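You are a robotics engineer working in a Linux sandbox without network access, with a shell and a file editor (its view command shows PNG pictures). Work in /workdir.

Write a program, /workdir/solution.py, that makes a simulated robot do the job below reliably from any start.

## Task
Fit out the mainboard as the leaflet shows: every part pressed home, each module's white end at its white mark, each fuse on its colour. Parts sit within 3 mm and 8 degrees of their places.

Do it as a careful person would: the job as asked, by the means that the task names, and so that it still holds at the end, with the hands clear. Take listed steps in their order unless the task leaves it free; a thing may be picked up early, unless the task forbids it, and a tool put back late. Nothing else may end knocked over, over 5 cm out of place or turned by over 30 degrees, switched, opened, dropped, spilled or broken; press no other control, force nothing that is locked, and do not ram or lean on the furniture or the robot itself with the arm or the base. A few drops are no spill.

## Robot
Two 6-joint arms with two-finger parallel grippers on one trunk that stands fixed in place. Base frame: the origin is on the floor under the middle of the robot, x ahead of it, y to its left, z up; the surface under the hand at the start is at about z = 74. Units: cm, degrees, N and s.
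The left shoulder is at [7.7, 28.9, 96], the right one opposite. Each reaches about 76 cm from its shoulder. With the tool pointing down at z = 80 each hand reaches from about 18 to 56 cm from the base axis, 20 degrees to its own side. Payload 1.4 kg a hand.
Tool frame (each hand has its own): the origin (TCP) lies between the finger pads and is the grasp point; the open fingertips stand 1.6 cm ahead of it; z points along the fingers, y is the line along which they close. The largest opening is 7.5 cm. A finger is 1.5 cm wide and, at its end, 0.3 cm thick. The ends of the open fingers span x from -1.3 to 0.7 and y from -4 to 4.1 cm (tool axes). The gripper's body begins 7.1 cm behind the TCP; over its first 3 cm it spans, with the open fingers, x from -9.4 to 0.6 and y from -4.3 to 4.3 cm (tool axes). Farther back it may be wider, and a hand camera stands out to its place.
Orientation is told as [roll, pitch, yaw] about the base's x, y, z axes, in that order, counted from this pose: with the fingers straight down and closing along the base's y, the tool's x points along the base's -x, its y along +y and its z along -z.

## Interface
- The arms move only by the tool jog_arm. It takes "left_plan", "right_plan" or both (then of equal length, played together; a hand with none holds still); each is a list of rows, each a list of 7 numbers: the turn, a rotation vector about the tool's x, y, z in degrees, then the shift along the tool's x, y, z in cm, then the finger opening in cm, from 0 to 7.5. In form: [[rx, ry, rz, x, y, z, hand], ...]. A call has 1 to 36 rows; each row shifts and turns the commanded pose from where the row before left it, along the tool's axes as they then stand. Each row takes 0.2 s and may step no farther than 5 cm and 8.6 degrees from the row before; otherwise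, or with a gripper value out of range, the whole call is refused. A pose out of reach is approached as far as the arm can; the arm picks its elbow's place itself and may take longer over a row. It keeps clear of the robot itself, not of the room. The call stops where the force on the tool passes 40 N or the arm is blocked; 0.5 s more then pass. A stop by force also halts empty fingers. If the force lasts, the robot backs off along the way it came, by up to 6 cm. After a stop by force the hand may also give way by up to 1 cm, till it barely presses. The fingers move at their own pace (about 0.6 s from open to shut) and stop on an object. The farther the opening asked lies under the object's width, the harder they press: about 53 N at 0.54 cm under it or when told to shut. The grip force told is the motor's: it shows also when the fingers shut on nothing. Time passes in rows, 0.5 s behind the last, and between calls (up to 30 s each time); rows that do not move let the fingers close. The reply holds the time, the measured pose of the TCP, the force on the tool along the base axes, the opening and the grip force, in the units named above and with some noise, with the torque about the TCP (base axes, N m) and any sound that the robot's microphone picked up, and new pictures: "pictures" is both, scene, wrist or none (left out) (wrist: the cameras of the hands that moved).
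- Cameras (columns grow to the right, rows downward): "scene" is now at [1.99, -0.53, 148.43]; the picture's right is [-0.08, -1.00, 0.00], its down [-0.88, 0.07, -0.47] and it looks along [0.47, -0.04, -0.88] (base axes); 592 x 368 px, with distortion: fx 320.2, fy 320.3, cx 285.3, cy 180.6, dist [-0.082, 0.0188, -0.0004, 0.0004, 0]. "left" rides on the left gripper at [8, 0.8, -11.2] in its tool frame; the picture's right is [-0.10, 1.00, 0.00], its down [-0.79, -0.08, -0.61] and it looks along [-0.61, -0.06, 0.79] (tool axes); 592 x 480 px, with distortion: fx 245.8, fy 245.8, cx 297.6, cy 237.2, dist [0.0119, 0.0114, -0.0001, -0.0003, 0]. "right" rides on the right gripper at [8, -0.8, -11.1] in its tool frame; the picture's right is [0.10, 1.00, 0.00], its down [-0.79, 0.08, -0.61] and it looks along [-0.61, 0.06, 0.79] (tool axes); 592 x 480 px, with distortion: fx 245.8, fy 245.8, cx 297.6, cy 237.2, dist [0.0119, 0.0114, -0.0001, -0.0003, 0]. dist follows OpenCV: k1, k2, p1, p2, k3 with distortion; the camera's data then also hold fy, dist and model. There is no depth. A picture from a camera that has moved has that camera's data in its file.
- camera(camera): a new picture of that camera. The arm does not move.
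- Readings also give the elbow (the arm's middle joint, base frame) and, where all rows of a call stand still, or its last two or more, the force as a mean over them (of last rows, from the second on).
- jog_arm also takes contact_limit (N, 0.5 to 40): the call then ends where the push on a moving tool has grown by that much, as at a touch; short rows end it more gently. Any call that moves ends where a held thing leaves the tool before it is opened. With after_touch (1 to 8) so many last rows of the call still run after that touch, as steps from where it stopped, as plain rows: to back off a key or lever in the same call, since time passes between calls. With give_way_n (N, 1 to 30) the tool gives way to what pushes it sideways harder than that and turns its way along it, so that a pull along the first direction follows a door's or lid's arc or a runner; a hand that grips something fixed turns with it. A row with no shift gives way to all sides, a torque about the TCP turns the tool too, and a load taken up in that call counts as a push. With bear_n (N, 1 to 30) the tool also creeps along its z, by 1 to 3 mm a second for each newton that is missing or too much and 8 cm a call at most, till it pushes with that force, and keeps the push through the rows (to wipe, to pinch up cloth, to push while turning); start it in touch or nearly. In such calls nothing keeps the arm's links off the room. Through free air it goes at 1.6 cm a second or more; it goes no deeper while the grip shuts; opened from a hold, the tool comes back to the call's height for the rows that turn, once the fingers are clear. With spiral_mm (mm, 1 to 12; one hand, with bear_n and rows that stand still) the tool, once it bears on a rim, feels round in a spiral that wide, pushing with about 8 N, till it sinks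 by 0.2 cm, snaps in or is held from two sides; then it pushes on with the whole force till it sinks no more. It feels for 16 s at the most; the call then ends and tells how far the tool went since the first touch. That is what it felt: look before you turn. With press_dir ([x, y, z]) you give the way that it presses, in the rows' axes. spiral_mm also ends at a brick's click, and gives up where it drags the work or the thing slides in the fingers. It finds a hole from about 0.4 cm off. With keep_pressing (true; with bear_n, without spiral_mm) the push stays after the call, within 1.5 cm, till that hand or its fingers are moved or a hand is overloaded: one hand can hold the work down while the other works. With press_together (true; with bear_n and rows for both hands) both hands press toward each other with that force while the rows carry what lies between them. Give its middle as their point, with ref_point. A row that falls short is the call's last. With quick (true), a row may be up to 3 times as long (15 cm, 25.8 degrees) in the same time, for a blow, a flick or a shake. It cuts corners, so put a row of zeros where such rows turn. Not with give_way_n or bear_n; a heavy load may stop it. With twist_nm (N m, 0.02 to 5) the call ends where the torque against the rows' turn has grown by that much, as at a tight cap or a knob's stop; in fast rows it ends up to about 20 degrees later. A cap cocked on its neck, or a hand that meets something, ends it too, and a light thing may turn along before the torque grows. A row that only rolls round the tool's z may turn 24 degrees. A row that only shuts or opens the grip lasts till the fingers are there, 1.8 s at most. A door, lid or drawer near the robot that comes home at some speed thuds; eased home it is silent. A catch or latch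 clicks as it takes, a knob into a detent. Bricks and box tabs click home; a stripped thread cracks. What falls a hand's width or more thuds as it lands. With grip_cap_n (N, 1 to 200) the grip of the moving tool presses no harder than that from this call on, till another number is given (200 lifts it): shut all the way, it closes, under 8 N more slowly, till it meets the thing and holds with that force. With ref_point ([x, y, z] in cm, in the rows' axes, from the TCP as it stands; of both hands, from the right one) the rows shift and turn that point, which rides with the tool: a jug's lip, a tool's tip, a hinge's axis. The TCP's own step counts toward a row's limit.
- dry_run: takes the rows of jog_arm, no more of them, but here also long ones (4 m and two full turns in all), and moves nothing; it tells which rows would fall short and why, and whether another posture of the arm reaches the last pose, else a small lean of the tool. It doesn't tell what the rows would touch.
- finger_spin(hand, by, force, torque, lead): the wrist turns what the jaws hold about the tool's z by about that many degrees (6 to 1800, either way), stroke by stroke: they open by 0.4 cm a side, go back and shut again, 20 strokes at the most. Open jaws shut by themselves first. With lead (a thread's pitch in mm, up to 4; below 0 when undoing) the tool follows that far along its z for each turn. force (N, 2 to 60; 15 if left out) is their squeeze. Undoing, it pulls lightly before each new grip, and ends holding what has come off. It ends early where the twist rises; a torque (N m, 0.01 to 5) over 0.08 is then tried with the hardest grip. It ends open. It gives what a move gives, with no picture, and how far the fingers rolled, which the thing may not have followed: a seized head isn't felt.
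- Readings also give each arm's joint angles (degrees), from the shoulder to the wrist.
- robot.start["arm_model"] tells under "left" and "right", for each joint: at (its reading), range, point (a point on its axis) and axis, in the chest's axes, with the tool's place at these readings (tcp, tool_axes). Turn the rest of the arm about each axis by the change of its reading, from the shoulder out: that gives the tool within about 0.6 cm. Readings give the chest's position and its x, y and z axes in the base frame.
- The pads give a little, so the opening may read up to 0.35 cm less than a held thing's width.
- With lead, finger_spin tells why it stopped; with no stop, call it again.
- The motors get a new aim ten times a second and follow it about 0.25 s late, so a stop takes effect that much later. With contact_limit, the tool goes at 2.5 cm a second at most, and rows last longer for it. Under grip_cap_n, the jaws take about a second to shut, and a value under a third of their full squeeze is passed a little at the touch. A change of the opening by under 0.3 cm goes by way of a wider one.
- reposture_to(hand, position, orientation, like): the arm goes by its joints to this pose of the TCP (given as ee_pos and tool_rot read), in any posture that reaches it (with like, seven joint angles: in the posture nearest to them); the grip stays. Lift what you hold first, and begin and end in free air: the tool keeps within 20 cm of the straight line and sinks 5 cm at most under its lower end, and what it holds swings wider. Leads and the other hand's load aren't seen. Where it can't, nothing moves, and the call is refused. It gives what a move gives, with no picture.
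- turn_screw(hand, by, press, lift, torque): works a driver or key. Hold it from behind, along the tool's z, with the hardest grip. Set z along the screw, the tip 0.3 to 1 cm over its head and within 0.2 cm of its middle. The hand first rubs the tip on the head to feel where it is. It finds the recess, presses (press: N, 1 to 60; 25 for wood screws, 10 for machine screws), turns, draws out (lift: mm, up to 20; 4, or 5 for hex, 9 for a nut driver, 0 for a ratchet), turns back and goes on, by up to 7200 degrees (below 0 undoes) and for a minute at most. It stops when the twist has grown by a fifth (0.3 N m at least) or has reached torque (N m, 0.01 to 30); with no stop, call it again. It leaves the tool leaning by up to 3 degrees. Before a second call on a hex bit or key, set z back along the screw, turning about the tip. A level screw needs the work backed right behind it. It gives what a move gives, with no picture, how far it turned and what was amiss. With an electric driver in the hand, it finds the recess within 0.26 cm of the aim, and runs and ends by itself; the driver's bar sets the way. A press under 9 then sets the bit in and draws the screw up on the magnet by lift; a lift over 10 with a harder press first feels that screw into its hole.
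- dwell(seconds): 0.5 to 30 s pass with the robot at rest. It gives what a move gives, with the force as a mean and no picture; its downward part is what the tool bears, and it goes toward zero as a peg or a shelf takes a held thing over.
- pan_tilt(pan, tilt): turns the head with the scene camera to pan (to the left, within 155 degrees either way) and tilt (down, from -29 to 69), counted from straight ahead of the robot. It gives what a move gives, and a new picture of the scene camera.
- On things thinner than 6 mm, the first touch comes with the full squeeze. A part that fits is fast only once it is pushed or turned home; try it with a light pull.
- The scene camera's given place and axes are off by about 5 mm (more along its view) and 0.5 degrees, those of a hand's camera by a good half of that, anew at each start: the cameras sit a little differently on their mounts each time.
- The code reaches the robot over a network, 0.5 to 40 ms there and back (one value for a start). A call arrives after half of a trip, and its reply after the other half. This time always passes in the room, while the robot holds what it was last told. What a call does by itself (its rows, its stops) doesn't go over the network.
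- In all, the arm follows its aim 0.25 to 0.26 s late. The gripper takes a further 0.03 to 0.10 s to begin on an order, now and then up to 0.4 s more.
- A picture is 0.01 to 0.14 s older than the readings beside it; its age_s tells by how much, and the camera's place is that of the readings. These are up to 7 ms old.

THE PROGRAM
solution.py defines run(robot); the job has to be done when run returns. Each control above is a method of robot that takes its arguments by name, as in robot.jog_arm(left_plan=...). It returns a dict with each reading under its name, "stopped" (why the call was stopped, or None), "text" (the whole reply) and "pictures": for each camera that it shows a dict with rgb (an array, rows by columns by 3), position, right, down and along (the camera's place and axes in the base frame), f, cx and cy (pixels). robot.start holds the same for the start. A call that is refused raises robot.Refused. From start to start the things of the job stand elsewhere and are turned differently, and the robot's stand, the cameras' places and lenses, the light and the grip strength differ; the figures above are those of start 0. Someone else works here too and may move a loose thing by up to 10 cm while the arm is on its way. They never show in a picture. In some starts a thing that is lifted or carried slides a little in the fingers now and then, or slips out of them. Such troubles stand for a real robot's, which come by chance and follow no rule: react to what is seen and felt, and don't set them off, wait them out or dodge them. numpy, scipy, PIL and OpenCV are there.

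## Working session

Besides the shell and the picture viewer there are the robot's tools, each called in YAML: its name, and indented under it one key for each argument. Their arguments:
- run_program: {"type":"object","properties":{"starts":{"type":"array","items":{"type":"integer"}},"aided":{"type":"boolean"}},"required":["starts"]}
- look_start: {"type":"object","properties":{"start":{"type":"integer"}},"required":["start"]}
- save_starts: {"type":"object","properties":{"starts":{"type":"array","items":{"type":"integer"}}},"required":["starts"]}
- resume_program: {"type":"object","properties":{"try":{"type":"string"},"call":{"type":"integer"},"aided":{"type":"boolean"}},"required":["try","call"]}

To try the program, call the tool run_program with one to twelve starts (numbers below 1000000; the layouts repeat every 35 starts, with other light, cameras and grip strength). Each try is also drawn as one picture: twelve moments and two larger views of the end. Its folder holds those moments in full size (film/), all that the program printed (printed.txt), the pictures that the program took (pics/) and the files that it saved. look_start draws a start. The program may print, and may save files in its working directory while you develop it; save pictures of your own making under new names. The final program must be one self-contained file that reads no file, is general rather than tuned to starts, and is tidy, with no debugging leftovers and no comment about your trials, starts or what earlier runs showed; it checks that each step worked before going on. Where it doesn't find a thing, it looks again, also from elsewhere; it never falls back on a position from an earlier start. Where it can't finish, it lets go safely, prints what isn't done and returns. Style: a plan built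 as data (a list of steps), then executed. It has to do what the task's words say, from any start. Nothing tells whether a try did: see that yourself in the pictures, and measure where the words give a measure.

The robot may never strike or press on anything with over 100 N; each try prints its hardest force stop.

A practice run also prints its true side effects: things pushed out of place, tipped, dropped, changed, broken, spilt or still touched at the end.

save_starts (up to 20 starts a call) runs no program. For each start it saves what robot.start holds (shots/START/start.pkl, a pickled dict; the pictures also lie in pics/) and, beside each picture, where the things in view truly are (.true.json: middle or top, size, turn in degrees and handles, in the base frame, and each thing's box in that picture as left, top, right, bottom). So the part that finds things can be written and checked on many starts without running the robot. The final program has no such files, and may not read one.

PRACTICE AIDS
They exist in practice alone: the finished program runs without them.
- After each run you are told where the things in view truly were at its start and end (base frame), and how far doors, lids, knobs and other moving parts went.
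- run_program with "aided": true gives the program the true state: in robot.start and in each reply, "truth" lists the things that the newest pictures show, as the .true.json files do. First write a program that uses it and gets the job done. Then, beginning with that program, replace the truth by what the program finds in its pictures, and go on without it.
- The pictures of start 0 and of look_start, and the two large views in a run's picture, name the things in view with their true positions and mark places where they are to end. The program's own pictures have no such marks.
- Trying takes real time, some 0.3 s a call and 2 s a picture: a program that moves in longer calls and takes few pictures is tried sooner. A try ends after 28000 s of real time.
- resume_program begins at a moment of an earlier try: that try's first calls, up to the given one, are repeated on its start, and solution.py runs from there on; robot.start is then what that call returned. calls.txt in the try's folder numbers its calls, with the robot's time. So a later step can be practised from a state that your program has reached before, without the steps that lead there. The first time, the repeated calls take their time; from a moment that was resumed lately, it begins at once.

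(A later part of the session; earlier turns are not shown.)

```bash
cd /workdir && cat src/s1_geom.py src/s2_shapes.py
```

```text
"""Fit out the mainboard as its leaflet shows.

The hand cameras find the board and the loose parts by matching box models to the pictures, and
the board doubles as the target on which the arms' joint errors are measured.  Each part is picked
up, set down and gripped anew if no single grip serves both the table and the socket, lined up over
its socket by sight, pressed home and checked.  Lengths are in cm; poses are 4 x 4 matrices.
"""
import itertools
from contextlib import suppress
from dataclasses import dataclass
from functools import cached_property

import cv2
import numpy as np
from scipy.linalg import block_diag
from scipy.ndimage import maximum_filter1d
from scipy.optimize import least_squares
from scipy.spatial import ConvexHull
from scipy.spatial.transform import Rotation
import sys; sys.path.insert(0, '/workdir'); from dbg import P, Rec, snap, dump, true_near, LAST; G = globals()  #D

# ------------------------------------------------------------------------------------- geometry

X, Y, Z = np.eye(3)
TOOL_DOWN = np.diag([-1.0, 1.0, -1.0])
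TABLE = 74.0


def turn(vector):
    """The rotation matrix of a rotation vector given in degrees."""
    return cv2.Rodrigues(np.radians(np.asarray(vector, float)))[0]


def turn_of(matrix):
    """The rotation vector, in degrees, of a rotation matrix."""
    return Rotation.from_matrix(matrix[:3, :3]).as_rotvec(degrees=True)


def frame(position=(0, 0, 0), rotation=np.eye(3)):
    pose = np.eye(4)
    pose[:3, :3], pose[:3, 3] = rotation, position
    return pose


def inverse(pose):
    return frame(-pose[:3, 3] @ pose[:3, :3], pose[:3, :3].T)


def carry(pose, points):
    return np.asarray(points, float) @ pose[:3, :3].T + pose[:3, 3]


def carry_all(poses, points):
    """The same points under each of a stack of poses."""
    return points @ poses[:, :3, :3].transpose(0, 2, 1) + poses[:, None, :3, 3]


def shifted(pose, shift):
    return frame(shift) @ pose


def nudge(twist):
    """The pose of a small shift (cm) and turn (degrees), six numbers in all."""
    return frame(twist[:3], turn(twist[3:6]))


def twist_between(a, b):
    """The shift and the turn, along the base's axes, that lead from pose a to pose b."""
    return np.r_[b[:3, 3] - a[:3, 3], turn_of(b[:3, :3] @ a[:3, :3].T)]


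def norm(vectors):
    return np.linalg.norm(vectors, axis=-1)


def unit(vectors):
    return vectors / (norm(vectors)[..., None] + 1e-12)


def squared_up(matrix):
    left, _, right = np.linalg.svd(matrix)
    return left @ right


# --------------------------------------------------------------------------------------- shapes

PALETTE = {
    "table": (185, 160, 120), "black": (27, 25, 24), "finger": (48, 45, 42), "grey": (82, 82, 82),
    "white": (200, 196, 188), "pin": (105, 88, 58), "pcb": (105, 32, 38), "red": (185, 42, 38),
    "yellow": (190, 148, 25), "green": (58, 132, 70), "blue": (34, 62, 138), "sky": (62, 122, 190),
    "purple": (58, 32, 76),
}
PAINT = {name: number for number, name in enumerate(PALETTE)}
COLOURS = np.array(list(PALETTE.values()), float)

CUBE = np.array(list(itertools.product((0, 1), repeat=3)))
CUBE_FACES = [(0, 1, 3, 2), (4, 6, 7, 5), (0, 4, 5, 1), (2, 3, 7, 6), (0, 2, 6, 4), (1, 5, 7, 3)]
CUBE_EDGES = [(a, a | bit) for bit in (4, 2, 1) for a in range(8) if not a & bit]


def box(paint, size, z, at=(0, 0)):
    """A solid of the given length and width, between two heights."""
    low = np.array([at[0] - size[0] / 2, at[1] - size[1] / 2, z[0]])
    return PAINT[paint], low + CUBE * [size[0], size[1], z[1] - z[0]]


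def pair(paint, size, z, spacing, at=(0, 0)):
    return [box(paint, size, z, (at[0], at[1] + side * spacing / 2)) for side in (-1, 1)]


class Shape:
    """A rigid thing made of painted six-sided convex solids."""

    def __init__(self, solids, pitch=0.13):
        self.paints = np.array([paint for paint, _ in solids])
        self.corners = np.array([corners for _, corners in solids])
        self.points = self.corners.reshape(-1, 3)
        self.low, self.high = self.points.min(0), self.points.max(0)
        self.middle, self.radius = (self.low + self.high) / 2, norm(self.high - self.low) / 2
        self.faces = self.corners[:, CUBE_FACES]
        normals = unit(np.cross(self.faces[:, :, 2] - self.faces[:, :, 0], self.faces[:, :, 3] - self.faces[:, :, 1]))
        outward = self.faces.mean(2) - self.corners.mean(1)[:, None]
        self.normals = normals * np.sign((normals * outward).sum(2))[..., None]
        self.offsets = np.einsum("sfk,sck->sfc", self.normals, self.corners).max(2)
        spots, ways = [], []
        for a, b in self.corners[:, CUBE_EDGES].reshape(-1, 2, 3):
            length = norm(b - a)
            if length > 0.09:
                count = max(1, round((length - 0.12) / pitch))
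                spots += [a + unit(b - a) * (0.06 + (length - 0.12) * (k + 0.5) / count) for k in range(count)]
                ways += [unit(b - a)] * count
        self.edge_points, self.edge_ways = np.array(spots), np.array(ways)

    def cast(self, eye, rays):
        """How many ray lengths from the eye each ray meets the shape, and on which paint."""
        reach, paint = np.full(len(rays), np.inf), np.zeros(len(rays), int)
        near = norm(np.cross(unit(rays), self.middle - eye)) < self.radius
        slope = self.normals.transpose(1, 0, 2).astype("f4") @ rays[near].T.astype("f4") + np.float32(1e-12)
        steps = (self.offsets - self.normals @ eye).T[..., None].astype("f4") / slope
        enter = np.where(slope < 0, steps, -np.inf).max(0)
        enter[(enter > np.where(slope > 0, steps, np.inf).min(0)) | (enter < 0)] = np.inf
        reach[near], paint[near] = enter.min(0), self.paints[enter.argmin(0)]
        return reach, paint


# A finger's cross-sections along the tool's z: z, least x, most x, inner y and outer y past half the opening.
FINGER = [(1.6, -0.72, 0.56, 0.0, 0.26), (-1.18, -2.96, 0.63, 0.06, 0.7),
          (-4.0, -5.63, 0.6, 0.27, 1.91), (-6.5, -8.5, 0.6, 0.27, 2.6)]
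FINGERTIPS = np.array([[-0.72, 0, 1.6], [0.56, 0, 1.6]])
PALM = Shape([box("finger", (10.6, 15.0), (-11.0, -6.0), (-4.3, 0))], pitch=20)
HAND = Shape([box("finger", (10.0, 9.0), (-11.0, -7.1), (-4.4, 0)), box("finger", (7.0, 7.0), (-19.0, -11.0), (-4.4, 0)),
              box("finger", (2.8, 3.0), (-13.5, -10.3), (8.6, 0)), box("finger", (7.0, 2.0), (-12.8, -11.2), (4.0, 0))], pitch=1.5)
SHELF_EDGE, SHELF_Z = 16.8, (81.5, 85.0)  # the robot's own platform, which juts out over the table


def fingers(gap, pitch=0.13):
    return Shape([(PAINT["finger"], np.array([[ends[k][1 + i], side * (gap / 2 + ends[k][3 + j]), ends[k][0]]
                                              for i, j, k in CUBE]))
                  for side in (-1, 1) for ends in zip(FINGER, FINGER[1:])], pitch)


# The board's frame lies on the table under its middle: x toward the green sockets, y along their row.
DECK = 1.35
AXES_Y = (8.0, 4.0, 0.0, -4.0, -8.0)
FUSE_Y = {"red": -4.4, "blue": -6.7, "yellow": -9.0}
RELAY_X = (-2.3, -5.6)


def board_solids():
    def strips(length, spacing, at):
        return pair("black", (length, 0.48), (DECK, DECK + 0.77), spacing, at)

    def mark(paint, size, at):
        return box(paint, size, (DECK, DECK + 0.01), at)

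    solids = [box("black", (15.55, 22.15), (0, 0.42)), box("pcb", (14.4, 21.0), (DECK - 0.16, DECK)),
              *[box("black", (2.4, 2.4), (0, 0.17), (x, 0)) for x in (-8.8, 8.8)],
              *strips(3.94, 1.55, (-4.0, 8.5)), mark("white", (0.43, 1.22), (-6.5, 8.5)),
              *strips(1.44, 2.2, (-4.2, 4.3)), mark("white", (0.43, 1.22), (-6.0, 4.3))]
    for y in AXES_Y:
        solids += [box("green", (1.23, 2.2), (DECK, DECK + 1.0), (5.55, y)),
                   *strips(2.24, 1.3, (1.2, y)), mark("white", (0.43, 1.22), (-0.245, y))]
    for x in RELAY_X:
        solids += strips(1.34, 1.2, (x, -0.5))
    for colour, y in FUSE_Y.items():
        solids += [mark(colour, (2.9, 1.6), (-4.0, y)), box("black", (1.94, 0.64), (DECK, DECK + 0.8), (-4.0, y))]
    return solids


BOARD = Shape(board_solids(), pitch=0.3)
RACK_Y = (-3.35, 0.0, 3.35)
RACK = Shape([box("white", (3.12, 9.85), (0.25, 0.4)), *[box("white", (1.94, 0.64), (0.4, 1.19), (0, y)) for y in RACK_Y],
              *[box("black", (1.55, 0.24), (1.19, 1.2), (0, y)) for y in RACK_Y]], pitch=0.25)


@dataclass(eq=False)
class Kind:
    """A sort of part.  Its frame lies under its middle, at the tips of its pins, and is parallel
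    to the board's once it is seated; a module's white end is its -x end."""
    name: str
    shape: Shape
    hue: str          # the paint that gives it away
    keyed: bool       # whether it has a white end that must face the mark
    rim: float        # height of its socket's rim over the table
    depth: float      # how far it sinks into the socket
    grip: tuple       # the point to take between the pads
    widths: tuple     # its size along x and y at that point
    lowest: float     # how far down the fingertips reach when they take it upright

    @property
    def reversal(self):
        """The half turn that swaps its ends."""
        return frame(self.grip, turn(Z * 180)) @ frame(-np.array(self.grip))


def fuse(colour):
    return Kind(f"{colour} fuse", Shape([
        box(colour, (1.9, 0.6), (1.7, 1.9)), box(colour, (1.82, 0.42), (0.63, 1.7)),
        *[box("white", (0.51, 0.08), (0, 0.63), (x, 0)) for x in (-0.46, 0.46)]]),
        colour, False, DECK + 0.8, 0.63, (0, 0, 1.6), (1.9, 0.6), 0.75)


SCREEN = Kind("screen module", Shape([
    box("blue", (2.8, 2.8), (0.84, 1.0)), box("black", (1.86, 2.55), (1.0, 1.4), (0.21, 0)),
    box("white", (0.4, 1.15), (1.0, 1.15), (-1.09, 0)), *pair("black", (1.25, 0.25), (0.6, 0.84), 2.2),
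    *pair("pin", (1.05, 0.1), (0, 0.6), 2.2)]),
    "blue", True, DECK + 0.77, 0.6, (0, 0, 0.92), (2.8, 2.8), 0.45)
PROCESSOR = Kind("processor module", Shape([
    box("blue", (4.4, 1.78), (0.84, 1.0)), box("grey", (2.0, 1.45), (1.0, 1.32), (0.62, 0)),
    box("white", (0.78, 0.78), (1.0, 1.4), (-1.83, 0)), *pair("black", (3.74, 0.25), (0.6, 0.84), 1.52),
    *pair("pin", (3.6, 0.1), (0, 0.6), 1.52)]),
    "blue", True, DECK + 0.77, 0.6, (0, 0, 0.92), (4.4, 1.78), 0.45)
DRIVER = Kind("driver module", Shape([
    box("purple", (2.05, 1.5), (0.88, 1.04)), box("blue", (1.23, 1.24), (1.04, 1.32), (0.26, 0)),
    *[box("blue", (1.23, 0.1), (1.32, 2.26), (0.26, 0.285 * k)) for k in range(-2, 3)],
    box("white", (0.45, 1.05), (1.04, 1.22), (-0.73, 0)), *pair("black", (1.96, 0.23), (0.62, 0.88), 1.27),
    *pair("pin", (1.85, 0.1), (0, 0.62), 1.27)]),
    "blue", True, DECK + 0.77, 0.6, (0.2, 0, 1.65), (1.23, 1.24), 1.35)
RELAY = Kind("relay", Shape([box("sky", (1.5, 1.9), (0.58, 2.15)), *pair("pin", (1.0, 0.1), (0, 0.58), 1.2)]),
             "sky", False, DECK + 0.77, 0.58, (0, 0, 1.4), (1.5, 1.9), 0.9)
PLUG = Kind("terminal plug", Shape([box("green", (1.27, 2.1), (0.83, 2.0)), box("green", (0.9, 1.83), (0, 0.83))]),
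            "green", False, DECK + 1.0, 0.83, (0, 0, 1.45), (1.27, 2.1), 1.05)
FUSES = {colour: fuse(colour) for colour in FUSE_Y}
KINDS = [SCREEN, PROCESSOR, DRIVER, RELAY, PLUG, *FUSES.values()]
HUES = [("blue", "sky"), ("green",), ("red",), ("yellow",)]


def resting_poses(shape):
    """The poses, over the origin of a level surface, in which a shape lies firmly; upright first."""
    volumes = np.prod(shape.corners[:, 7] - shape.corners[:, 0], axis=1)
    weight_centre = volumes @ shape.corners.mean(1) / volumes.sum()
    poses = []
    for plane in np.unique(ConvexHull(shape.points).equations.round(5), axis=0):
        rotation = Rotation.align_vectors([-Z], [plane[:3]])[0].as_matrix()
        points = (shape.points - weight_centre) @ rotation.T
        foot = points[points[:, 2] < points[:, 2].min() + 1e-3, :2]
        if -ConvexHull(foot).equations[:, 2].max() > 0.2 * -points[:, 2].min():
            pose = frame(-(rotation @ shape.middle), rotation)
            poses.append(shifted(pose, -Z * carry(pose, shape.points)[:, 2].min()))
    return sorted(poses, key=lambda pose: -pose[2, 2])


RESTS = {kind: resting_poses(kind.shape) for kind in KINDS}
```

```bash
cd /workdir && cat src/s4_arm.py
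```

```text
# ----------------------------------------------------------------------------------------- arms

JOINTS = [0, 1, 3, 4, 5, 6]
SQUARE = np.array([0, 0, 90, 90, 90, 0.0])  # the posture in which every joint lies along a base axis
WIDEST = 7.5


class Trouble(Exception):
    """Something did not go as planned."""


class Stopped(Trouble):
    """A move ended early."""


class Linkage:
    """An arm's geometry: a turret, three joints in one upright plane, and two more at the wrist."""

    def __init__(self, model, chest):
        self.at, self.limits = np.array(model["at"])[JOINTS], np.array(model["range"])[JOINTS]
        self.points = carry(chest, np.array(model["point"])[JOINTS])
        self.axes = unit(np.array(model["axis"])[JOINTS]) @ chest[:3, :3].T
        self.end = chest @ frame(model["tcp"], squared_up(np.array(model["tool_axes"]).T))
        (self.points, self.axes, self.end), self.at = self.chain(SQUARE), SQUARE
        self.wrist = np.r_[self.points[5, :2], self.points[4, 2]]

    def chain(self, angles):
        """Each joint's point and axis, and the tool's pose."""
        pose, points, axes = np.eye(4), [], []
        for point, axis, change in zip(self.points, self.axes, angles - self.at):
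            points.append(carry(pose, point))
            axes.append(pose[:3, :3] @ axis)
            pose = pose @ frame(point, turn(axis * change)) @ frame(-point)
        return np.array(points), np.array(axes), pose @ self.end

    def solve(self, poses):
        """The joint angles for one tool pose or a stack of them; the arm is stretched for one too far."""
        def flat(vector):
            return vector[0] + 1j * vector[2]

        rotation = poses[..., :3, :3] @ self.end[:3, :3].T
        out = poses[..., :3, 3] + rotation @ (self.wrist - self.end[:3, 3]) - self.points[0]
        heading = np.arctan2(out[..., 1], out[..., 0])
        cos, sin = np.cos(heading), np.sin(heading)
        pitch = np.arctan2(cos * rotation[..., 0, 2] + sin * rotation[..., 1, 2], rotation[..., 2, 2])
        side = cos[..., None] * rotation[..., 1, :] - sin[..., None] * rotation[..., 0, :]
        roll, spin = -np.arcsin(np.clip(side[..., 2], -1, 1)), np.arctan2(side[..., 0], side[..., 1])
        upper, fore = flat(self.points[2] - self.points[1]), flat(self.points[3] - self.points[2])
        span = (norm(out[..., :2]) + 1j * out[..., 2] + flat(self.points[0] - self.points[1])
                + flat(self.points[3] - self.wrist) * np.exp(-1j * pitch))
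        fold = (abs(span) ** 2 - abs(upper) ** 2 - abs(fore) ** 2) / (2 * abs(upper * fore))
        elbow = np.angle(fore / upper) + np.arccos(np.clip(fold, -1, 1))
        shoulder = np.angle((upper + fore * np.exp(-1j * elbow)) / span)
        signs = np.sign((self.axes * [Z, Y, Y, Y, X, Z]).sum(1))
        return SQUARE + signs * np.degrees(np.stack([heading, shoulder, elbow, pitch - shoulder - elbow, roll, spin], -1))


def camera_pose(picture):
    return frame(picture["position"], squared_up(np.array([picture["right"], picture["down"], picture["along"]]).T))


def between(a, b, shift, angle):
    """Evenly spaced poses from just after a up to b, at most `shift` cm and `angle` degrees apart."""
    twist = twist_between(a, b)
    count = int(max(norm(twist[:3]) / shift, norm(twist[3:]) / angle)) + 1
    return [frame(a[:3, 3] + twist[:3] * k / count, turn(twist[3:] * k / count) @ a[:3, :3]) for k in range(1, count + 1)]


class Arm:
    """One arm.  Poses given to it and told by it are true ones: its readings are corrected by `errors`."""

    # Six joint offsets, the wrist's sag per 10 cm of overhang, and a twist between flange and fingers.
    USUAL_ERRORS = np.array([0, 0, 0, 0, 0, 0, 0.7, 0, 0, 0, 0, 0, 0])
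    ERROR_SPREAD = np.array([3, 3, 3, 3, 3, 3, 0.3, 0.1, 0.1, 0.1, 0.3, 0.3, 0.3])
    STIFFNESS = np.array([80, 80, 80, 12, 12, 12.0])  # of the joints, in N m a radian
    MOST_WOUND = 13.5  # how far the aim may lie from the tool before the robot takes the arm for blocked

    def __init__(self, robot, side):
        self.robot, self.side, start = robot, side, robot.start
        self.linkage = Linkage(start["arm_model"][side], frame(start["chest position"], np.array(start["chest axes"]).T))
        self.errors, self.opening, self.outward = self.USUAL_ERRORS, WIDEST, Y * (1 if side == "left" else -1)
        self.note(start)
        self.rebase()
        self.mount = self.given_mount = inverse(self.read) @ camera_pose(start["pictures"][side])

    def note(self, reply):
        rotation = Rotation.from_euler("xyz", reply[f"{self.side}_tool_rot"], degrees=True).as_matrix()
        self.read = frame(reply[f"{self.side}_ee_pos"], rotation @ TOOL_DOWN)
        self.gap, self.lift = reply[f"{self.side}_finger_gap"], reply[f"{self.side}_ft_force"][2]

    @property
    def tool(self):
        return self.corrected(self.read, self.errors)

    def corrected(self, read, errors):
        """The true pose of the tool for a pose as it is read."""
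        angles = self.linkage.solve(read)
        points, axes, ideal = self.linkage.chain(angles)
        overhang = np.cross(carry(ideal, (-3, 0, -9)) - points[3], -Z) @ axes[3] / 10
        true = self.linkage.chain(angles + errors[:6] + np.eye(6)[3] * errors[6] * overhang)[2]
        return true @ inverse(ideal) @ read @ nudge(errors[7:])

    def angles(self, poses):
        """The joint readings, near enough, at true poses."""
        return self.linkage.solve(poses) - self.errors[:6]

    def as_read(self, pose):
        """The reading at which the tool has a true pose."""
        read = self.linkage.chain(self.angles(pose))[2]
        for _ in range(2):
            read = pose @ inverse(self.corrected(read, self.errors)) @ read
        return read

    def ease(self, poses):
        """About how many degrees the arm keeps from its joints' limits, full stretch and the trunk."""
        angles, limits = self.angles(poses), self.linkage.limits
        room = np.minimum(angles - limits[:, 0], limits[:, 1] - angles).min(-1)
        rear = (poses @ np.array([[9, -4.4, -4.4], [0, 0, 0], [-12, -17, -24], [1, 1, 1]]))[..., :2, :]
        trunk = np.hypot(rear[..., 0, :], np.maximum(abs(rear[..., 1, :]) - 30, 0)).min(-1)
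        return np.minimum.reduce([room - 6, (angles[..., 2] - 28) / 2, (trunk - 10) * 3])

    def follow(self, path, rest=0):
        """Lead the commanded pose through poses that are given as read."""
        steps = [inverse(a) @ b for a, b in zip([self.aim, *path], path)] + [np.eye(4)] * rest
        rows = [[*map(float, turn_of(step)), *map(float, step[:3, 3]), float(self.opening)] for step in steps]
        for first in range(0, len(rows), 36):
            reply = self.robot.jog_arm(**{f"{self.side}_plan": rows[first:first + 36]}, pictures="none")
            self.note(reply)
            if reply["stopped"]:
                self.rebase()
                raise Stopped(reply["stopped"])
        self.aim = [self.aim, *path][-1]

    def rebase(self):
        """In free air: count further moves from where the tool has got to, which makes up for its lag."""
        self.aim = self.slack_aim = self.read

    def lead(self, poses, pace):
        """The path that takes off any push and then joins true poses by straight lines, `pace` cm a row."""
        path = [] if self.aim is self.slack_aim else between(self.aim, self.slack_aim, 3, 7)
        for pose in poses:
            path += between(self.slack_aim, read := self.as_read(pose), pace, 8)
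            self.slack_aim = read
        return path

    def move(self, *poses, pace=1.5, rest=0):
        self.follow(self.lead(poses, pace), rest)
        self.slack_aim = self.aim
        lag = twist_between(self.aim, self.read)
        if norm(lag[:3]) > 2.2 or norm(lag[3:]) > 7:
            self.rebase()
            raise Stopped(f"the {self.side} hand fell short")

    def wound(self, point, force):
        """The aim that winds the soft joints up so that a point of the blocked tool pushes with a force."""
        angles = self.linkage.solve(self.slack_aim)
        points, axes, tool = self.linkage.chain(angles)
        levers = np.cross(axes, carry(tool, point) - points)
        bends = levers @ force / 100 / self.STIFFNESS
        bends /= max(1, norm(bends @ levers) / self.MOST_WOUND)
        return self.linkage.chain(angles + np.degrees(bends))[2] @ inverse(tool) @ self.slack_aim

    def press(self, pose, point, forces, rise=0.0, stir=0.0, twist=0.0):
        """Come down on a pose from `rise` cm above and push a point of the tool down with each force in turn.

        Meanwhile the aim circles by `stir` cm and swings about the upright by `twist` degrees.
        """
        if rise:
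            path = self.lead([shifted(pose, Z * rise)], 2)
            self.aim, start = self.slack_aim, self.aim
            path, self.aim = path + self.lead([pose], 0.4), start
        else:
            path, self.slack_aim = [], self.as_read(pose)
        for k, force in enumerate(forces):
            phase, fade = k * np.pi / 3, min(1, (len(forces) - 1 - k) / 3)
            aim = self.wound(point, -Z * force)
            centre = frame(carry(aim, point))
            aim = centre @ nudge(fade * np.array([stir * np.cos(phase), stir * np.sin(phase), 0, 0, 0, twist * np.sin(1.5 * phase)])) @ inverse(centre) @ aim
            path += between([self.aim, *path][-1], aim, 4, 8)
        self.follow(path, rest=1)

    def push(self, pose, point):
        """Bear down hard with a tool that is in touch; the robot may end that early, having pushed all it will."""
        with suppress(Stopped):
            self.press(pose, point, [10, 15, 20, 24])

    def set_opening(self, opening):
        self.opening = float(np.clip(opening, 0, WIDEST))
        self.follow([], rest=1)

    def route(self, pose):
        """The true poses by which evenly turning joints would take the tool to a pose."""
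        first, last = self.angles(self.tool), self.angles(pose)
        shares = np.linspace(0, 1, int(abs(last - first).max() / 3) + 2)
        return [self.linkage.chain(first + share * (last - first) + self.errors[:6])[2] for share in shares]

    def picture(self):
        """A picture taken with the hand at rest."""
        for _ in range(4):
            picture, before = self.robot.camera(camera=self.side)["pictures"][self.side], self.read
            self.read = camera_pose(picture) @ inverse(self.given_mount)
            if norm(twist_between(before, self.read) * [1, 1, 1, 0.25, 0.25, 0.25]) < 0.1:
                break
            P('  still moving', twist_between(before, self.read))  #D
        return picture

    def look(self):
        return self.view(self.picture(), self.read)

    def view(self, picture, read):
        tool = self.corrected(read, self.errors)
        view = View(picture, tool @ self.mount, [(fingers(self.gap), tool), (PALM, tool)])
        view.hide_shelf()
        return view

    def find_fingers(self, pictures):
        """Correct the camera's place on the hand by where it sees the wide open fingers."""
        shape = fingers(WIDEST)
        near_tips = shape.edge_points[:, 2] > -4
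        shape.edge_points, shape.edge_ways = shape.edge_points[near_tips], shape.edge_ways[near_tips]
        views = [View(picture, self.mount) for picture in pictures]
        found = fit(shape, np.eye(4), views, slack=[0.3, 0.3, 0.3, 0.15, 0.15, 0.15], searches=(7, 5, 3, 2, 2))
        self.mount = inverse(found.pose) @ self.mount
        self.field = View(pictures[0], self.mount, [(fingers(WIDEST), np.eye(4)), (PALM, np.eye(4))])


def calibrate(arms, rough, sightings):
    """Fit the arms' errors, and the board's pose from a rough one, to a list of sightings of the board.

    A sighting holds the arm, its reading and the board's pose in its camera's frame.
    """
    count = len(Arm.USUAL_ERRORS)

    def board_pose(values):
        return frame(values[:3], turn(Z * values[3]))

    def misfit(values):
        errors = dict(zip(arms, values[4:].reshape(-1, count)))
        terms = [(values[:4] - guess[:4]) / [1, 1, 0.2, 0.6]]
        terms += [(errors[arm] - Arm.USUAL_ERRORS) / Arm.ERROR_SPREAD for arm in arms]
        for arm, read, seen in sightings:
            board = arm.corrected(read, errors[arm]) @ arm.mount @ seen
            terms.append(twist_between(board, board_pose(values)) / ([0.12] * 3 + [0.25] * 3))
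        return np.concatenate(terms)

    guess = np.r_[rough[:3, 3], turn_of(rough)[2], np.concatenate([arm.errors for arm in arms])]
    values = least_squares(misfit, guess, loss="soft_l1", ftol=1e-5).x
    for arm, errors in zip(arms, values[4:].reshape(-1, count)):
        arm.errors = errors
    return board_pose(values)
```

```bash
cd /workdir && cat src/s3_vision.py
```

```text
# --------------------------------------------------------------------------------------- vision

def tint(rgb):
    """Colours as two log ratios and a log brightness, scaled by how much each varies on one surface."""
    red, green, blue = np.moveaxis(np.log(np.asarray(rgb, float) + 10), -1, 0)
    return np.stack([(red - green) / 0.085, (blue - green) / 0.11, (red + green + blue) / 3 / 0.22], -1)


def likeness_table():
    """For every colour of a 64-step cube, how well each paint explains it, in shade or in glare."""
    cube = tint(np.stack(np.meshgrid(*[np.arange(2, 256, 4)] * 3, indexing="ij"), -1)).astype("f4")
    table = np.zeros((*cube.shape[:3], len(COLOURS)), "f4")
    for name, paint in PAINT.items():
        glares = (0, 25) if name in ("table", "white") else (0, 10, 22) if name in ("black", "finger") else (0, 12, 28, 50, 80)
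        shades = (0.6, 0.8, 1.0, 1.3) if name == "white" else (0.3, 0.42, 0.56, 0.75, 1.0, 1.3)
        looks = tint([np.minimum(COLOURS[paint] * shade + glare * shade ** 0.5, 255) for shade in shades for glare in glares])
        distance = np.min([((cube - look.astype("f4")) ** 2).sum(-1) for look in looks], 0)
        table[..., paint] = 1 / (1 + (distance / 4) ** 2)
    return table


LIKENESS = likeness_table()


def plainness(rays):
    return (-unit(rays)[..., 2] / 0.25 - 2).clip(0, 1) * (22 / norm(rays)).clip(0, 1.2) ** 2


class View:
    """A picture without its lens distortion and colour cast, and where it was taken from."""

    def __init__(self, picture, pose, hand=()):
        self.pose, self.own_hand = pose, [(shape, inverse(pose) @ its_pose) for shape, its_pose in hand]
        self.f, self.centre = picture["f"], np.array([picture["cx"], picture["cy"]])
        self.size = np.array(picture["rgb"].shape[1::-1])
        lens = np.array([[self.f, 0, picture["cx"]], [0, picture.get("fy", self.f), picture["cy"]], [0, 0, 1]])
        ideal = np.array([[self.f, 0, picture["cx"]], [0, self.f, picture["cy"]], [0, 0, 1]])
        maps = cv2.initUndistortRectifyMap(lens, np.array(picture.get("dist", [0] * 5), float), None, ideal,
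                                           tuple(self.size), cv2.CV_32FC1)
        self.rgb = cv2.remap(picture["rgb"].astype("f4"), *maps, cv2.INTER_CUBIC, None, cv2.BORDER_REPLICATE)
        self.covered = self.mask([corners for shape, its_pose in hand for corners in carry(its_pose, shape.corners)], 3)
        self.covered |= ~self.holds(np.dstack(maps), 0)
        self.balance()

    def hide_shelf(self):
        pixels = np.moveaxis(np.indices(self.size), 0, -1)
        for height in SHELF_Z:
            self.covered |= self.on_level(pixels, min(height, self.eye[2] - 0.1))[..., 0].T < SHELF_EDGE + 0.3

    def balance(self):
        """Scale the colours so that the bare table, the warmest of the wide pale surfaces, has its usual one."""
        pixels = np.moveaxis(np.indices(self.size)[:, ::4, ::4], 0, -1)
        below = (norm(self.on_level(pixels, TABLE)[..., :2] - [45, 0]) < 45).T
        colours = self.rgb[::4, ::4][below & ~self.covered[::4, ::4]]
        red, green, blue = colours.T
        woody = colours[(red > 0.98 * green) & (red < 1.4 * green) & (blue < 0.87 * red) & (blue > 0.48 * green) & (green > 55)]
        if len(woody) > 200:
            warmth = np.log(woody[:, 0] / woody[:, 2])
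            wood = np.median(woody[abs(warmth - np.percentile(warmth, 75)) < 0.08], 0)
            self.rgb *= (COLOURS[PAINT["table"]] / wood).astype("f4")

    @property
    def hand(self):
        return [(shape, self.pose @ pose) for shape, pose in self.own_hand]

    @property
    def eye(self):
        return self.pose[:3, 3]

    def project(self, points):
        local = (np.asarray(points, float) - self.eye) @ self.pose[:3, :3]
        return self.centre + self.f * local[..., :2] / np.maximum(local[..., 2:], 0.2), local[..., 2]

    def outline(self, points):
        return cv2.convexHull(self.project(points)[0].round().astype("i4"))

    def rays(self, pixels):
        flat = (np.asarray(pixels, float) - self.centre) / self.f
        return np.concatenate([flat, np.ones_like(flat[..., :1])], -1) @ self.pose[:3, :3].T

    def on_level(self, pixels, height):
        """Where the rays of some pixels come down to a height."""
        rays = self.rays(pixels)
        return self.eye + rays * (height - self.eye[2]) / np.minimum(rays[..., 2:], -1e-3)

    def merit(self, points):
        """How well points show: 1 from 22 cm and steeply above, less from farther and flatter."""
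        return plainness(points - self.eye) * self.sees(points, 12)

    def holds(self, pixels, margin=4):
        return ((pixels > margin) & (pixels < self.size - 1 - margin)).all(-1)

    def sees(self, points, margin=4):
        """Whether points are in the picture and not behind the hand."""
        pixels, depth = self.project(points)
        return self.holds(pixels, margin) & (depth > 2) & ~self.read_off(self.covered, pixels)

    def read_off(self, image, pixels):
        return image[tuple(np.moveaxis(np.clip(pixels, 0, self.size - 1).astype(int), -1, 0)[::-1])]

    def mask(self, solids, margin):
        """Where some convex solids appear, widened by so many pixels."""
        mask = np.zeros(self.rgb.shape[:2], "u1")
        for corners in solids:
            if self.project(corners)[1].max() > 1:
                cv2.fillConvexPoly(mask, self.outline(corners), 1)
        return cv2.dilate(mask, cv2.getStructuringElement(cv2.MORPH_ELLIPSE, (2 * margin + 1,) * 2)) > 0

    @cached_property
    def bare(self):
        """Where the picture shows the table's wood."""
        red, green, blue = np.log(cv2.GaussianBlur(self.rgb, (0, 0), 1).clip(0) + 10).transpose(2, 0, 1)
        woody = (abs(red - blue - 0.43) < 0.2) & (abs(red - green - 0.34 * (red - blue)) < 0.06) & (green > np.log(80))
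        _, labels, stats, _ = cv2.connectedComponentsWithStats(cv2.morphologyEx(woody.astype("u1"), cv2.MORPH_OPEN, np.ones((3, 3))))
        return (labels > 0) & (stats[labels, cv2.CC_STAT_AREA] > 300)

    def shows_table(self, points, things):
        """Whether the rays through points end on the bare table or on one of some known things."""
        known = self.bare | self.mask([corners for shape, pose in things for corners in carry(pose, shape.corners)], 5)
        return self.sees(points) & self.read_off(known, self.project(points)[0])

    def blobs(self, hues, things, height):
        """The hue, the middle at a height, and the area of each coloured patch that no known thing accounts for."""
        likeness = LIKENESS[tuple(np.moveaxis(np.clip(self.rgb // 4, 0, 63).astype(int), -1, 0))]
        plain = np.maximum(likeness[..., PAINT["table"]], 0.4)
        for paint in {paint for shape, _ in things for paint in shape.paints}:
            solids = [corners for shape, pose in things for corners in carry(pose, shape.corners[shape.paints == paint])]
            plain = np.maximum(plain, self.mask(solids, 3) * likeness[..., paint] * 1.3)
        for hue in hues:
            odd = likeness[..., [PAINT[paint] for paint in hue]].max(-1) > plain
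            odd = cv2.morphologyEx((odd & ~self.covered).astype("u1"), cv2.MORPH_OPEN, np.ones((2, 2)))
            _, _, stats, middles = cv2.connectedComponentsWithStats(cv2.morphologyEx(odd, cv2.MORPH_CLOSE, np.ones((7, 7))))
            spots = self.on_level(middles[1:], height)
            areas = stats[1:, cv2.CC_STAT_AREA] * (self.project(spots)[1] / self.f) ** 2 / norm(self.rays(middles[1:]))
            yield from ((hue, spot, area) for spot, area in zip(spots, areas))

    def likeness(self, pixels):
        """How well each paint explains the colours at a grid of pixels; nothing where they are hidden."""
        grid = np.asarray(pixels, "f4")
        rgb = cv2.remap(self.rgb, grid, None, cv2.INTER_LINEAR)
        shown = cv2.remap((~self.covered).astype("u1"), grid, None, cv2.INTER_NEAREST)
        return LIKENESS[tuple(np.moveaxis(np.clip(rgb // 4, 0, 63).astype(int), -1, 0))] * shown[..., None]


def cast(things, eye, rays):
    """Like Shape.cast for a list of (shape, pose); what hits none of them sees the table."""
    reach, paint = np.full(len(rays), np.inf), np.full(len(rays), PAINT["table"])
    for shape, pose in things:
        its_reach, its_paint = shape.cast(carry(inverse(pose), eye), rays @ pose[:3, :3])
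        paint = np.where(its_reach < reach, its_paint, paint)
        reach = np.minimum(reach, its_reach)
    return reach, paint


@dataclass
class Edges:
    """Where a picture shows the edges of a model, measured across each edge in pixels."""
    index: np.ndarray
    offset: np.ndarray
    weight: np.ndarray
    slopes: np.ndarray  # the offset that each part of a twist of the model, and a blur bias, explains


def find_edges(view, shape, pose, others, search):
    """Look up to `search` pixels to either side of each visible edge for its change of colour."""
    things, eye = [(shape, pose), *others, *view.hand], view.eye
    points = carry(pose, shape.edge_points)
    pixels, depth = view.project(points)
    index = np.flatnonzero(view.holds(pixels) & (depth > 2))
    index = index[cast(things, eye, points[index] - eye)[0] > 1 - 0.01 / depth[index]]
    rays = points[index] - eye
    across = np.cross(unit(rays), shape.edge_ways[index] @ pose[:3, :3].T)
    aside = unit(across) * depth[index, None] / view.f
    sides = cast(things, eye, np.vstack([rays + k * aside for k in (-1.2, -0.5, -0.03, 0.03, 0.5, 1.2)]))[1].reshape(6, -1)
    keep = (sides[0] == sides[1]) & (sides[2] != sides[3]) & (sides[4] == sides[5]) & (sides[0] != sides[5])
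    keep &= (sides != PAINT["pin"]).all(0) & (norm(across) > 0.3)
    index, across, sides = index[keep], unit(across[keep]), sides[:, keep]
    if not len(index):
        return Edges(index, np.zeros(0), np.zeros(0), np.zeros((0, 7)))
    gradient = (across @ view.pose[:3, :3])[:, :2]
    normal = unit(gradient)
    steps = np.arange(-search - 1.5, search + 1.51, 0.5)
    profile = 0
    for along in (-0.8, 0, 0.8):
        grid = (pixels[index] + along * normal[:, ::-1] * [1, -1])[:, None] + steps[:, None] * normal[:, None]
        profile = profile + cv2.remap(view.rgb, grid.astype("f4"), None, cv2.INTER_CUBIC, None, cv2.BORDER_REPLICATE) / 3
    expected = unit(COLOURS[sides[5]] - COLOURS[sides[0]])
    change = profile[:, 4:] - profile[:, :-4]
    response = (change * expected[:, None]).sum(2)
    inner, steps = response[:, 1:-1], steps[3:-3]
    peaks = (inner >= response[:, :-2]) & (inner > response[:, 2:]) & (inner > 6)
    merit = peaks * np.abs(inner) ** 1.5 / (norm(change)[:, 1:-1] + 1e-6) * np.exp(-0.5 * (steps / search) ** 2)
    best, rows = merit.argmax(1), np.arange(len(index))
    before, peak, after = (response[rows, best + k] for k in range(3))
    found = merit.max(1) > 0
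    offset = found * (steps[best] + 0.25 * (before - after) / np.minimum(before - 2 * peak + after, -1e-6))
    push = across @ pose[:3, :3] * (view.f / depth[index] / norm(gradient))[:, None]
    lever = np.radians(np.cross(shape.edge_points[index] - shape.middle, push))
    return Edges(index, offset, found * np.clip(peak / 30, 0, 1), np.c_[push, lever, expected.sum(1) / 3 ** 0.5])


@dataclass
class Fit:
    pose: np.ndarray
    share: float  # of the edge points in sight, the share that lies on an edge of the picture
    count: int
    shifts: np.ndarray  # how far from the pose each view has the shape


def fit(shape, pose, views, others=(), slack=None, searches=(4, 3, 2, 2), shifts=None):
    """Move a shape until its edges lie on those in the views.

    `slack` is the covariance (or the six deviations) of a twist about the shape's middle, along
    the base's axes, by which it may plausibly move.  Views that disagree a little on where things
    are each get a shift of their own, starting from the given `shifts`.
    """
    slack = np.array([2, 2, 2, 10, 10, 10.0]) if slack is None else np.asarray(slack, float)
    slack = np.diag(slack ** 2) if slack.ndim == 1 else slack
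    centre, drift = frame(shape.middle), 1e-4 if shifts is None else 0.25
    expected, shifts = pose @ centre, np.zeros((len(views), 3)) if shifts is None else shifts
    for search in searches:
        found = [find_edges(view, shape, shifted(pose, shift), others, search) for view, shift in zip(views, shifts)]
        offset, weight, slopes = (np.concatenate([getattr(e, k) for e in found]) for k in ("offset", "weight", "slopes"))
        slopes = np.c_[slopes, block_diag(*[e.slopes[:, :3] @ pose[:3, :3].T for e in found])]
        axes = np.kron(np.eye(2), pose[:3, :3])
        prior = block_diag(axes.T @ np.linalg.inv(slack) @ axes, 1 / 0.2 ** 2, np.eye(shifts.size) / drift ** 2)
        pull = prior @ np.r_[twist_between(pose @ centre, expected) @ axes, 0, -shifts.ravel()]
        step = np.zeros(len(prior))
        for scale in np.maximum(search / np.array([1.5, 2, 3, 4, 5, 6, 6]), 0.4):
            trust = weight / (1 + ((offset - slopes @ step) / scale) ** 2) / (1.5 * scale) ** 2
            step = np.linalg.solve(slopes.T @ (slopes * trust[:, None]) + prior, slopes.T @ (trust * offset) + pull)
        pose, shifts = pose @ centre @ nudge(step) @ inverse(centre), shifts + step[7:].reshape(-1, 3)
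    good = (weight > 0) & (np.abs(offset - slopes @ step) < 0.7)
    return Fit(pose, good.sum() / max(len(good), 1), good.sum(), shifts)


class Patch:
    """A piece of a view, on a coarse grid, in which poses of shapes are tried out by their colours."""

    def __init__(self, view, points, reach, others=(), cells=34):
        self.view = view
        pixels, depth = view.project(points)
        low, high = np.maximum(pixels.min(0), -40), np.minimum(pixels.max(0), view.size + 40)
        self.stride = max(0.8, np.sqrt(np.prod(np.maximum(high - low, 8))) / cells)
        self.margin = int(np.ceil(reach * view.f / max(depth.mean(), 5) / self.stride))
        counts = np.maximum((high - low) // self.stride, 2) + 2 * self.margin + 1
        grid = low + self.stride * (np.stack(np.meshgrid(*map(np.arange, counts)), -1) - self.margin)
        self.inner = (slice(self.margin, -self.margin),) * 2
        self.rays = view.rays(grid[self.inner])
        self.likeness = view.likeness(grid)
        self.shown = (self.likeness.sum(2) > 0).astype("f4")
        reach, behind = cast(others, view.eye, view.rays(grid).reshape(-1, 3))
        plain = np.take_along_axis(self.likeness, behind.reshape(*grid.shape[:2], 1), 2)[..., 0]
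        self.plain = np.maximum(plain, self.likeness[..., PAINT["table"]])

    def paints(self, shape, pose):
        return cast([(shape, pose)], self.view.eye, self.rays.reshape(-1, 3))[1].reshape(self.rays.shape[:2])

    def slide(self, shape, pose, weights=None):
        """Slide a pose sideways to where it best explains the patch; give its merit and the new pose."""
        paints = self.paints(shape, pose)
        merit = np.zeros((2 * self.margin + 1,) * 2, "f4")
        for paint in set(np.unique(paints)) - {PAINT["table"], PAINT["pin"]}:
            gain = (self.likeness[..., paint] - self.plain) * (weights or {}).get(paint, 1)
            merit += cv2.matchTemplate(gain, (paints == paint).astype("f4"), cv2.TM_CCORR)
        _, best, _, where = cv2.minMaxLoc(merit)
        middle = carry(pose, shape.middle)
        pixel = self.view.project(middle)[0] + (np.array(where) - self.margin) * self.stride
        return best * self.stride ** 2, shifted(pose, self.view.on_level(pixel, middle[2]) - middle)

    def agreement(self, shape, pose, hue):
        """From 0 to 1: how well each of a pose's paints matches the patch, with none of its hue left over around it."""
        paints = self.paints(shape, pose)
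        likeness, plain, shown = self.likeness[self.inner], self.plain[self.inner], self.shown[self.inner]
        body = (paints != PAINT["table"]) & (paints != PAINT["pin"])
        matched = np.take_along_axis(likeness, paints[..., None], 2)[..., 0]
        areas, sums = (np.bincount(paints[body], values[body], len(PAINT)) for values in (shown, matched))
        weights = np.sqrt(areas) * np.where(np.arange(len(PAINT)) == PAINT["white"], 1.5, 1)
        match = np.exp(weights @ np.log(0.05 + sums / (areas + 1e-6)) / (weights.sum() + 1e-6))
        width = max(2, round(0.22 * np.sqrt(body.sum())))
        ring = cv2.dilate(body.astype("u1"), np.ones((2 * width + 1,) * 2)) > cv2.dilate(body.astype("u1"), np.ones((3, 3)))
        spill = (ring * np.clip(likeness[..., PAINT[hue]] - plain, 0, 1)).sum()
        return match * areas.sum() / (areas.sum() + 2.5 * spill + 0.5 * (body * (1 - shown)).sum() + 1)


def foot(shape, pose):
    return carry(pose, shape.points)[:, 2].min()


def upright(pose):
    return pose[2, 2] > 0.97


def spun(pose, shape, angle):
    """A pose turned about the vertical through the shape's middle."""
    middle = carry(pose, shape.middle)
    return frame(middle, turn(Z * angle)) @ frame(-middle) @ pose


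def locate_board(view, pose, reach, angles=(0,), others=()):
    """Fit the board in a view from a guess that may be `reach` cm off."""
    accents = {PAINT[name]: 4 for name in ("green", "blue", "yellow", "red", "white")}
    patch = Patch(view, carry(pose, BOARD.points), reach, cells=110)
    _, pose = max((patch.slide(BOARD, spun(pose, BOARD, angle), accents) for angle in angles), key=lambda m: m[0])
    slack = [2, 2, 1, 4, 4, 5] if view.own_hand else [2, 2, 0.3, 0.3, 0.3, 6]
    return fit(BOARD, pose, [view], others, slack, (10, 8, 6, 4, 3, 2, 2) if view.own_hand else (4, 3, 2, 2))


@dataclass(eq=False)
class Part:
    kind: Kind
    pose: np.ndarray
    quality: float = 1.0
    awry: bool = False  # whether it may lie otherwise than upright on the table

    @property
    def middle(self):
        return carry(self.pose, self.kind.shape.middle)

    @property
    def thing(self):
        return self.kind.shape, self.pose


def lookalikes(kind, pose):
    """The poses in which a part is as good as in a given one."""
    return [pose] if kind.keyed else [pose, pose @ kind.reversal]


def around(shape, pose, margin):
    """The corners of a box that holds a shape with some margin."""
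    return carry(pose, shape.middle + (shape.high - shape.low + 2 * margin) * (CUBE - 0.5))


def judge(view, kind, pose, others=()):
    """From 0 to 1: how well a part at a pose agrees with a view in its edges and in its colours."""
    edges = find_edges(view, kind.shape, pose, others, 2)
    good = ((edges.weight > 0) & (abs(edges.offset) < 0.8)).sum()
    colours = Patch(view, around(kind.shape, pose, 0.5), 0.01, others, 44).agreement(kind.shape, pose, kind.hue)
    return float(np.sqrt(colours * good / max(len(edges.index), 18)))


def attitudes(kind, toppled, leaning):
    """Poses over the origin in which a part may be found, on the bare table or leaning on something."""
    if kind in FUSES.values():
        toppled = True
    elif not toppled:
        leaning = False
    rests = RESTS[kind] if toppled else RESTS[kind][:1]
    rests = [rest for rest in rests if kind.keyed or rest[2, 0] + rest[2, 1] > -1e-3]
    if leaning:
        rests += [frame(rotation=turn(24 * turn(Z * angle)[0])) @ rest for angle in range(0, 360, 60) for rest in rests]
        rests += [np.eye(4)] if kind in FUSES.values() else []
    return [frame(-Z * foot(kind.shape, rest), turn(Z * angle)) @ rest for rest in rests
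            for angle in range(0, 180 if not kind.keyed and abs(rest[2, 2]) > 0.99 else 360, 15)]


def identify(views, spot, guesses, others, leaning, reach=1.3):
    """The part that best explains what some views, the best one first, show within reach of a spot; or None.

    The guesses are pairs of a kind and a pose over the origin, which stands for the spot.
    """
    def tried_out(kind, pose):
        pose = fit(kind.shape, pose, views[:1], others, slack, (4, 3, 2)).pose
        return Part(kind, pose, judge(views[0], kind, pose, others))

    half = max(kind.shape.radius for kind, _ in guesses) + 0.2
    patch = Patch(views[0], spot + (CUBE - [0.5, 0.5, 0]) * [1.7 * half, 1.7 * half, 2.2], reach, others)
    ranked = sorted(((*patch.slide(kind.shape, shifted(pose, spot), {PAINT["white"]: 2}), kind) for kind, pose in guesses),
                    key=lambda guess: -guess[0])
    slack, tried, parts = [0.6, 0.6, 0.6, 12, 12, 12] if leaning else [0.6, 0.6, 0.15, 1, 1, 10], [], []
    for merit, pose, kind in ranked:
        if merit <= 0.65 * max(ranked[0][0], 0) or len(tried) == (14 if leaning else 7):
            break
        if not any(kind is other and norm(turn_of(inverse(pose) @ its_pose)) < 20 for other, its_pose in tried):
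            tried.append((kind, pose))
            parts.append(tried_out(kind, pose))
    parts.sort(key=lambda part: -part.quality)
    parts = [part for part in parts[:4] if part.quality > 0.8 * parts[0].quality]
    parts += [tried_out(part.kind, part.pose @ part.kind.reversal) for part in parts[:1] if part.kind.keyed]
    if len(views) > 1:
        parts = [triangulate(views, part, others, slack) for part in parts]
    LAST['options'] = [(round(p.quality, 2), np.round(turn_of(p.pose)).tolist()) for p in parts]  #D
    return max(parts, key=lambda part: part.quality + 0.04 * upright(part.pose), default=None)


def triangulate(views, part, others, slack):
    """Fit a part that was found in one view to several."""
    shape = part.kind.shape
    places = np.array([carry(Patch(view, around(shape, part.pose, 0.2), 1.2, others).slide(shape, part.pose)[1], shape.middle)
                       for view in views])
    rays = unit(places - [view.eye for view in views])
    across = np.eye(3) - rays[:, :, None] * rays[:, None]
    misses = across @ (places - part.middle)[..., None]
    move = np.linalg.solve(across.sum(0) + np.diag(0.25 / np.array(slack[:3])) ** 2, misses.sum(0))[:, 0]
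    found = fit(shape, shifted(part.pose, move), views, others, slack, (3, 3, 2, 2), misses[..., 0] - across @ move)
    qualities = [judge(view, part.kind, shifted(found.pose, shift), others) for view, shift in zip(views, found.shifts)]
    return Part(part.kind, found.pose, np.mean(sorted(qualities)[-max(2, len(views) - 1):]))
```

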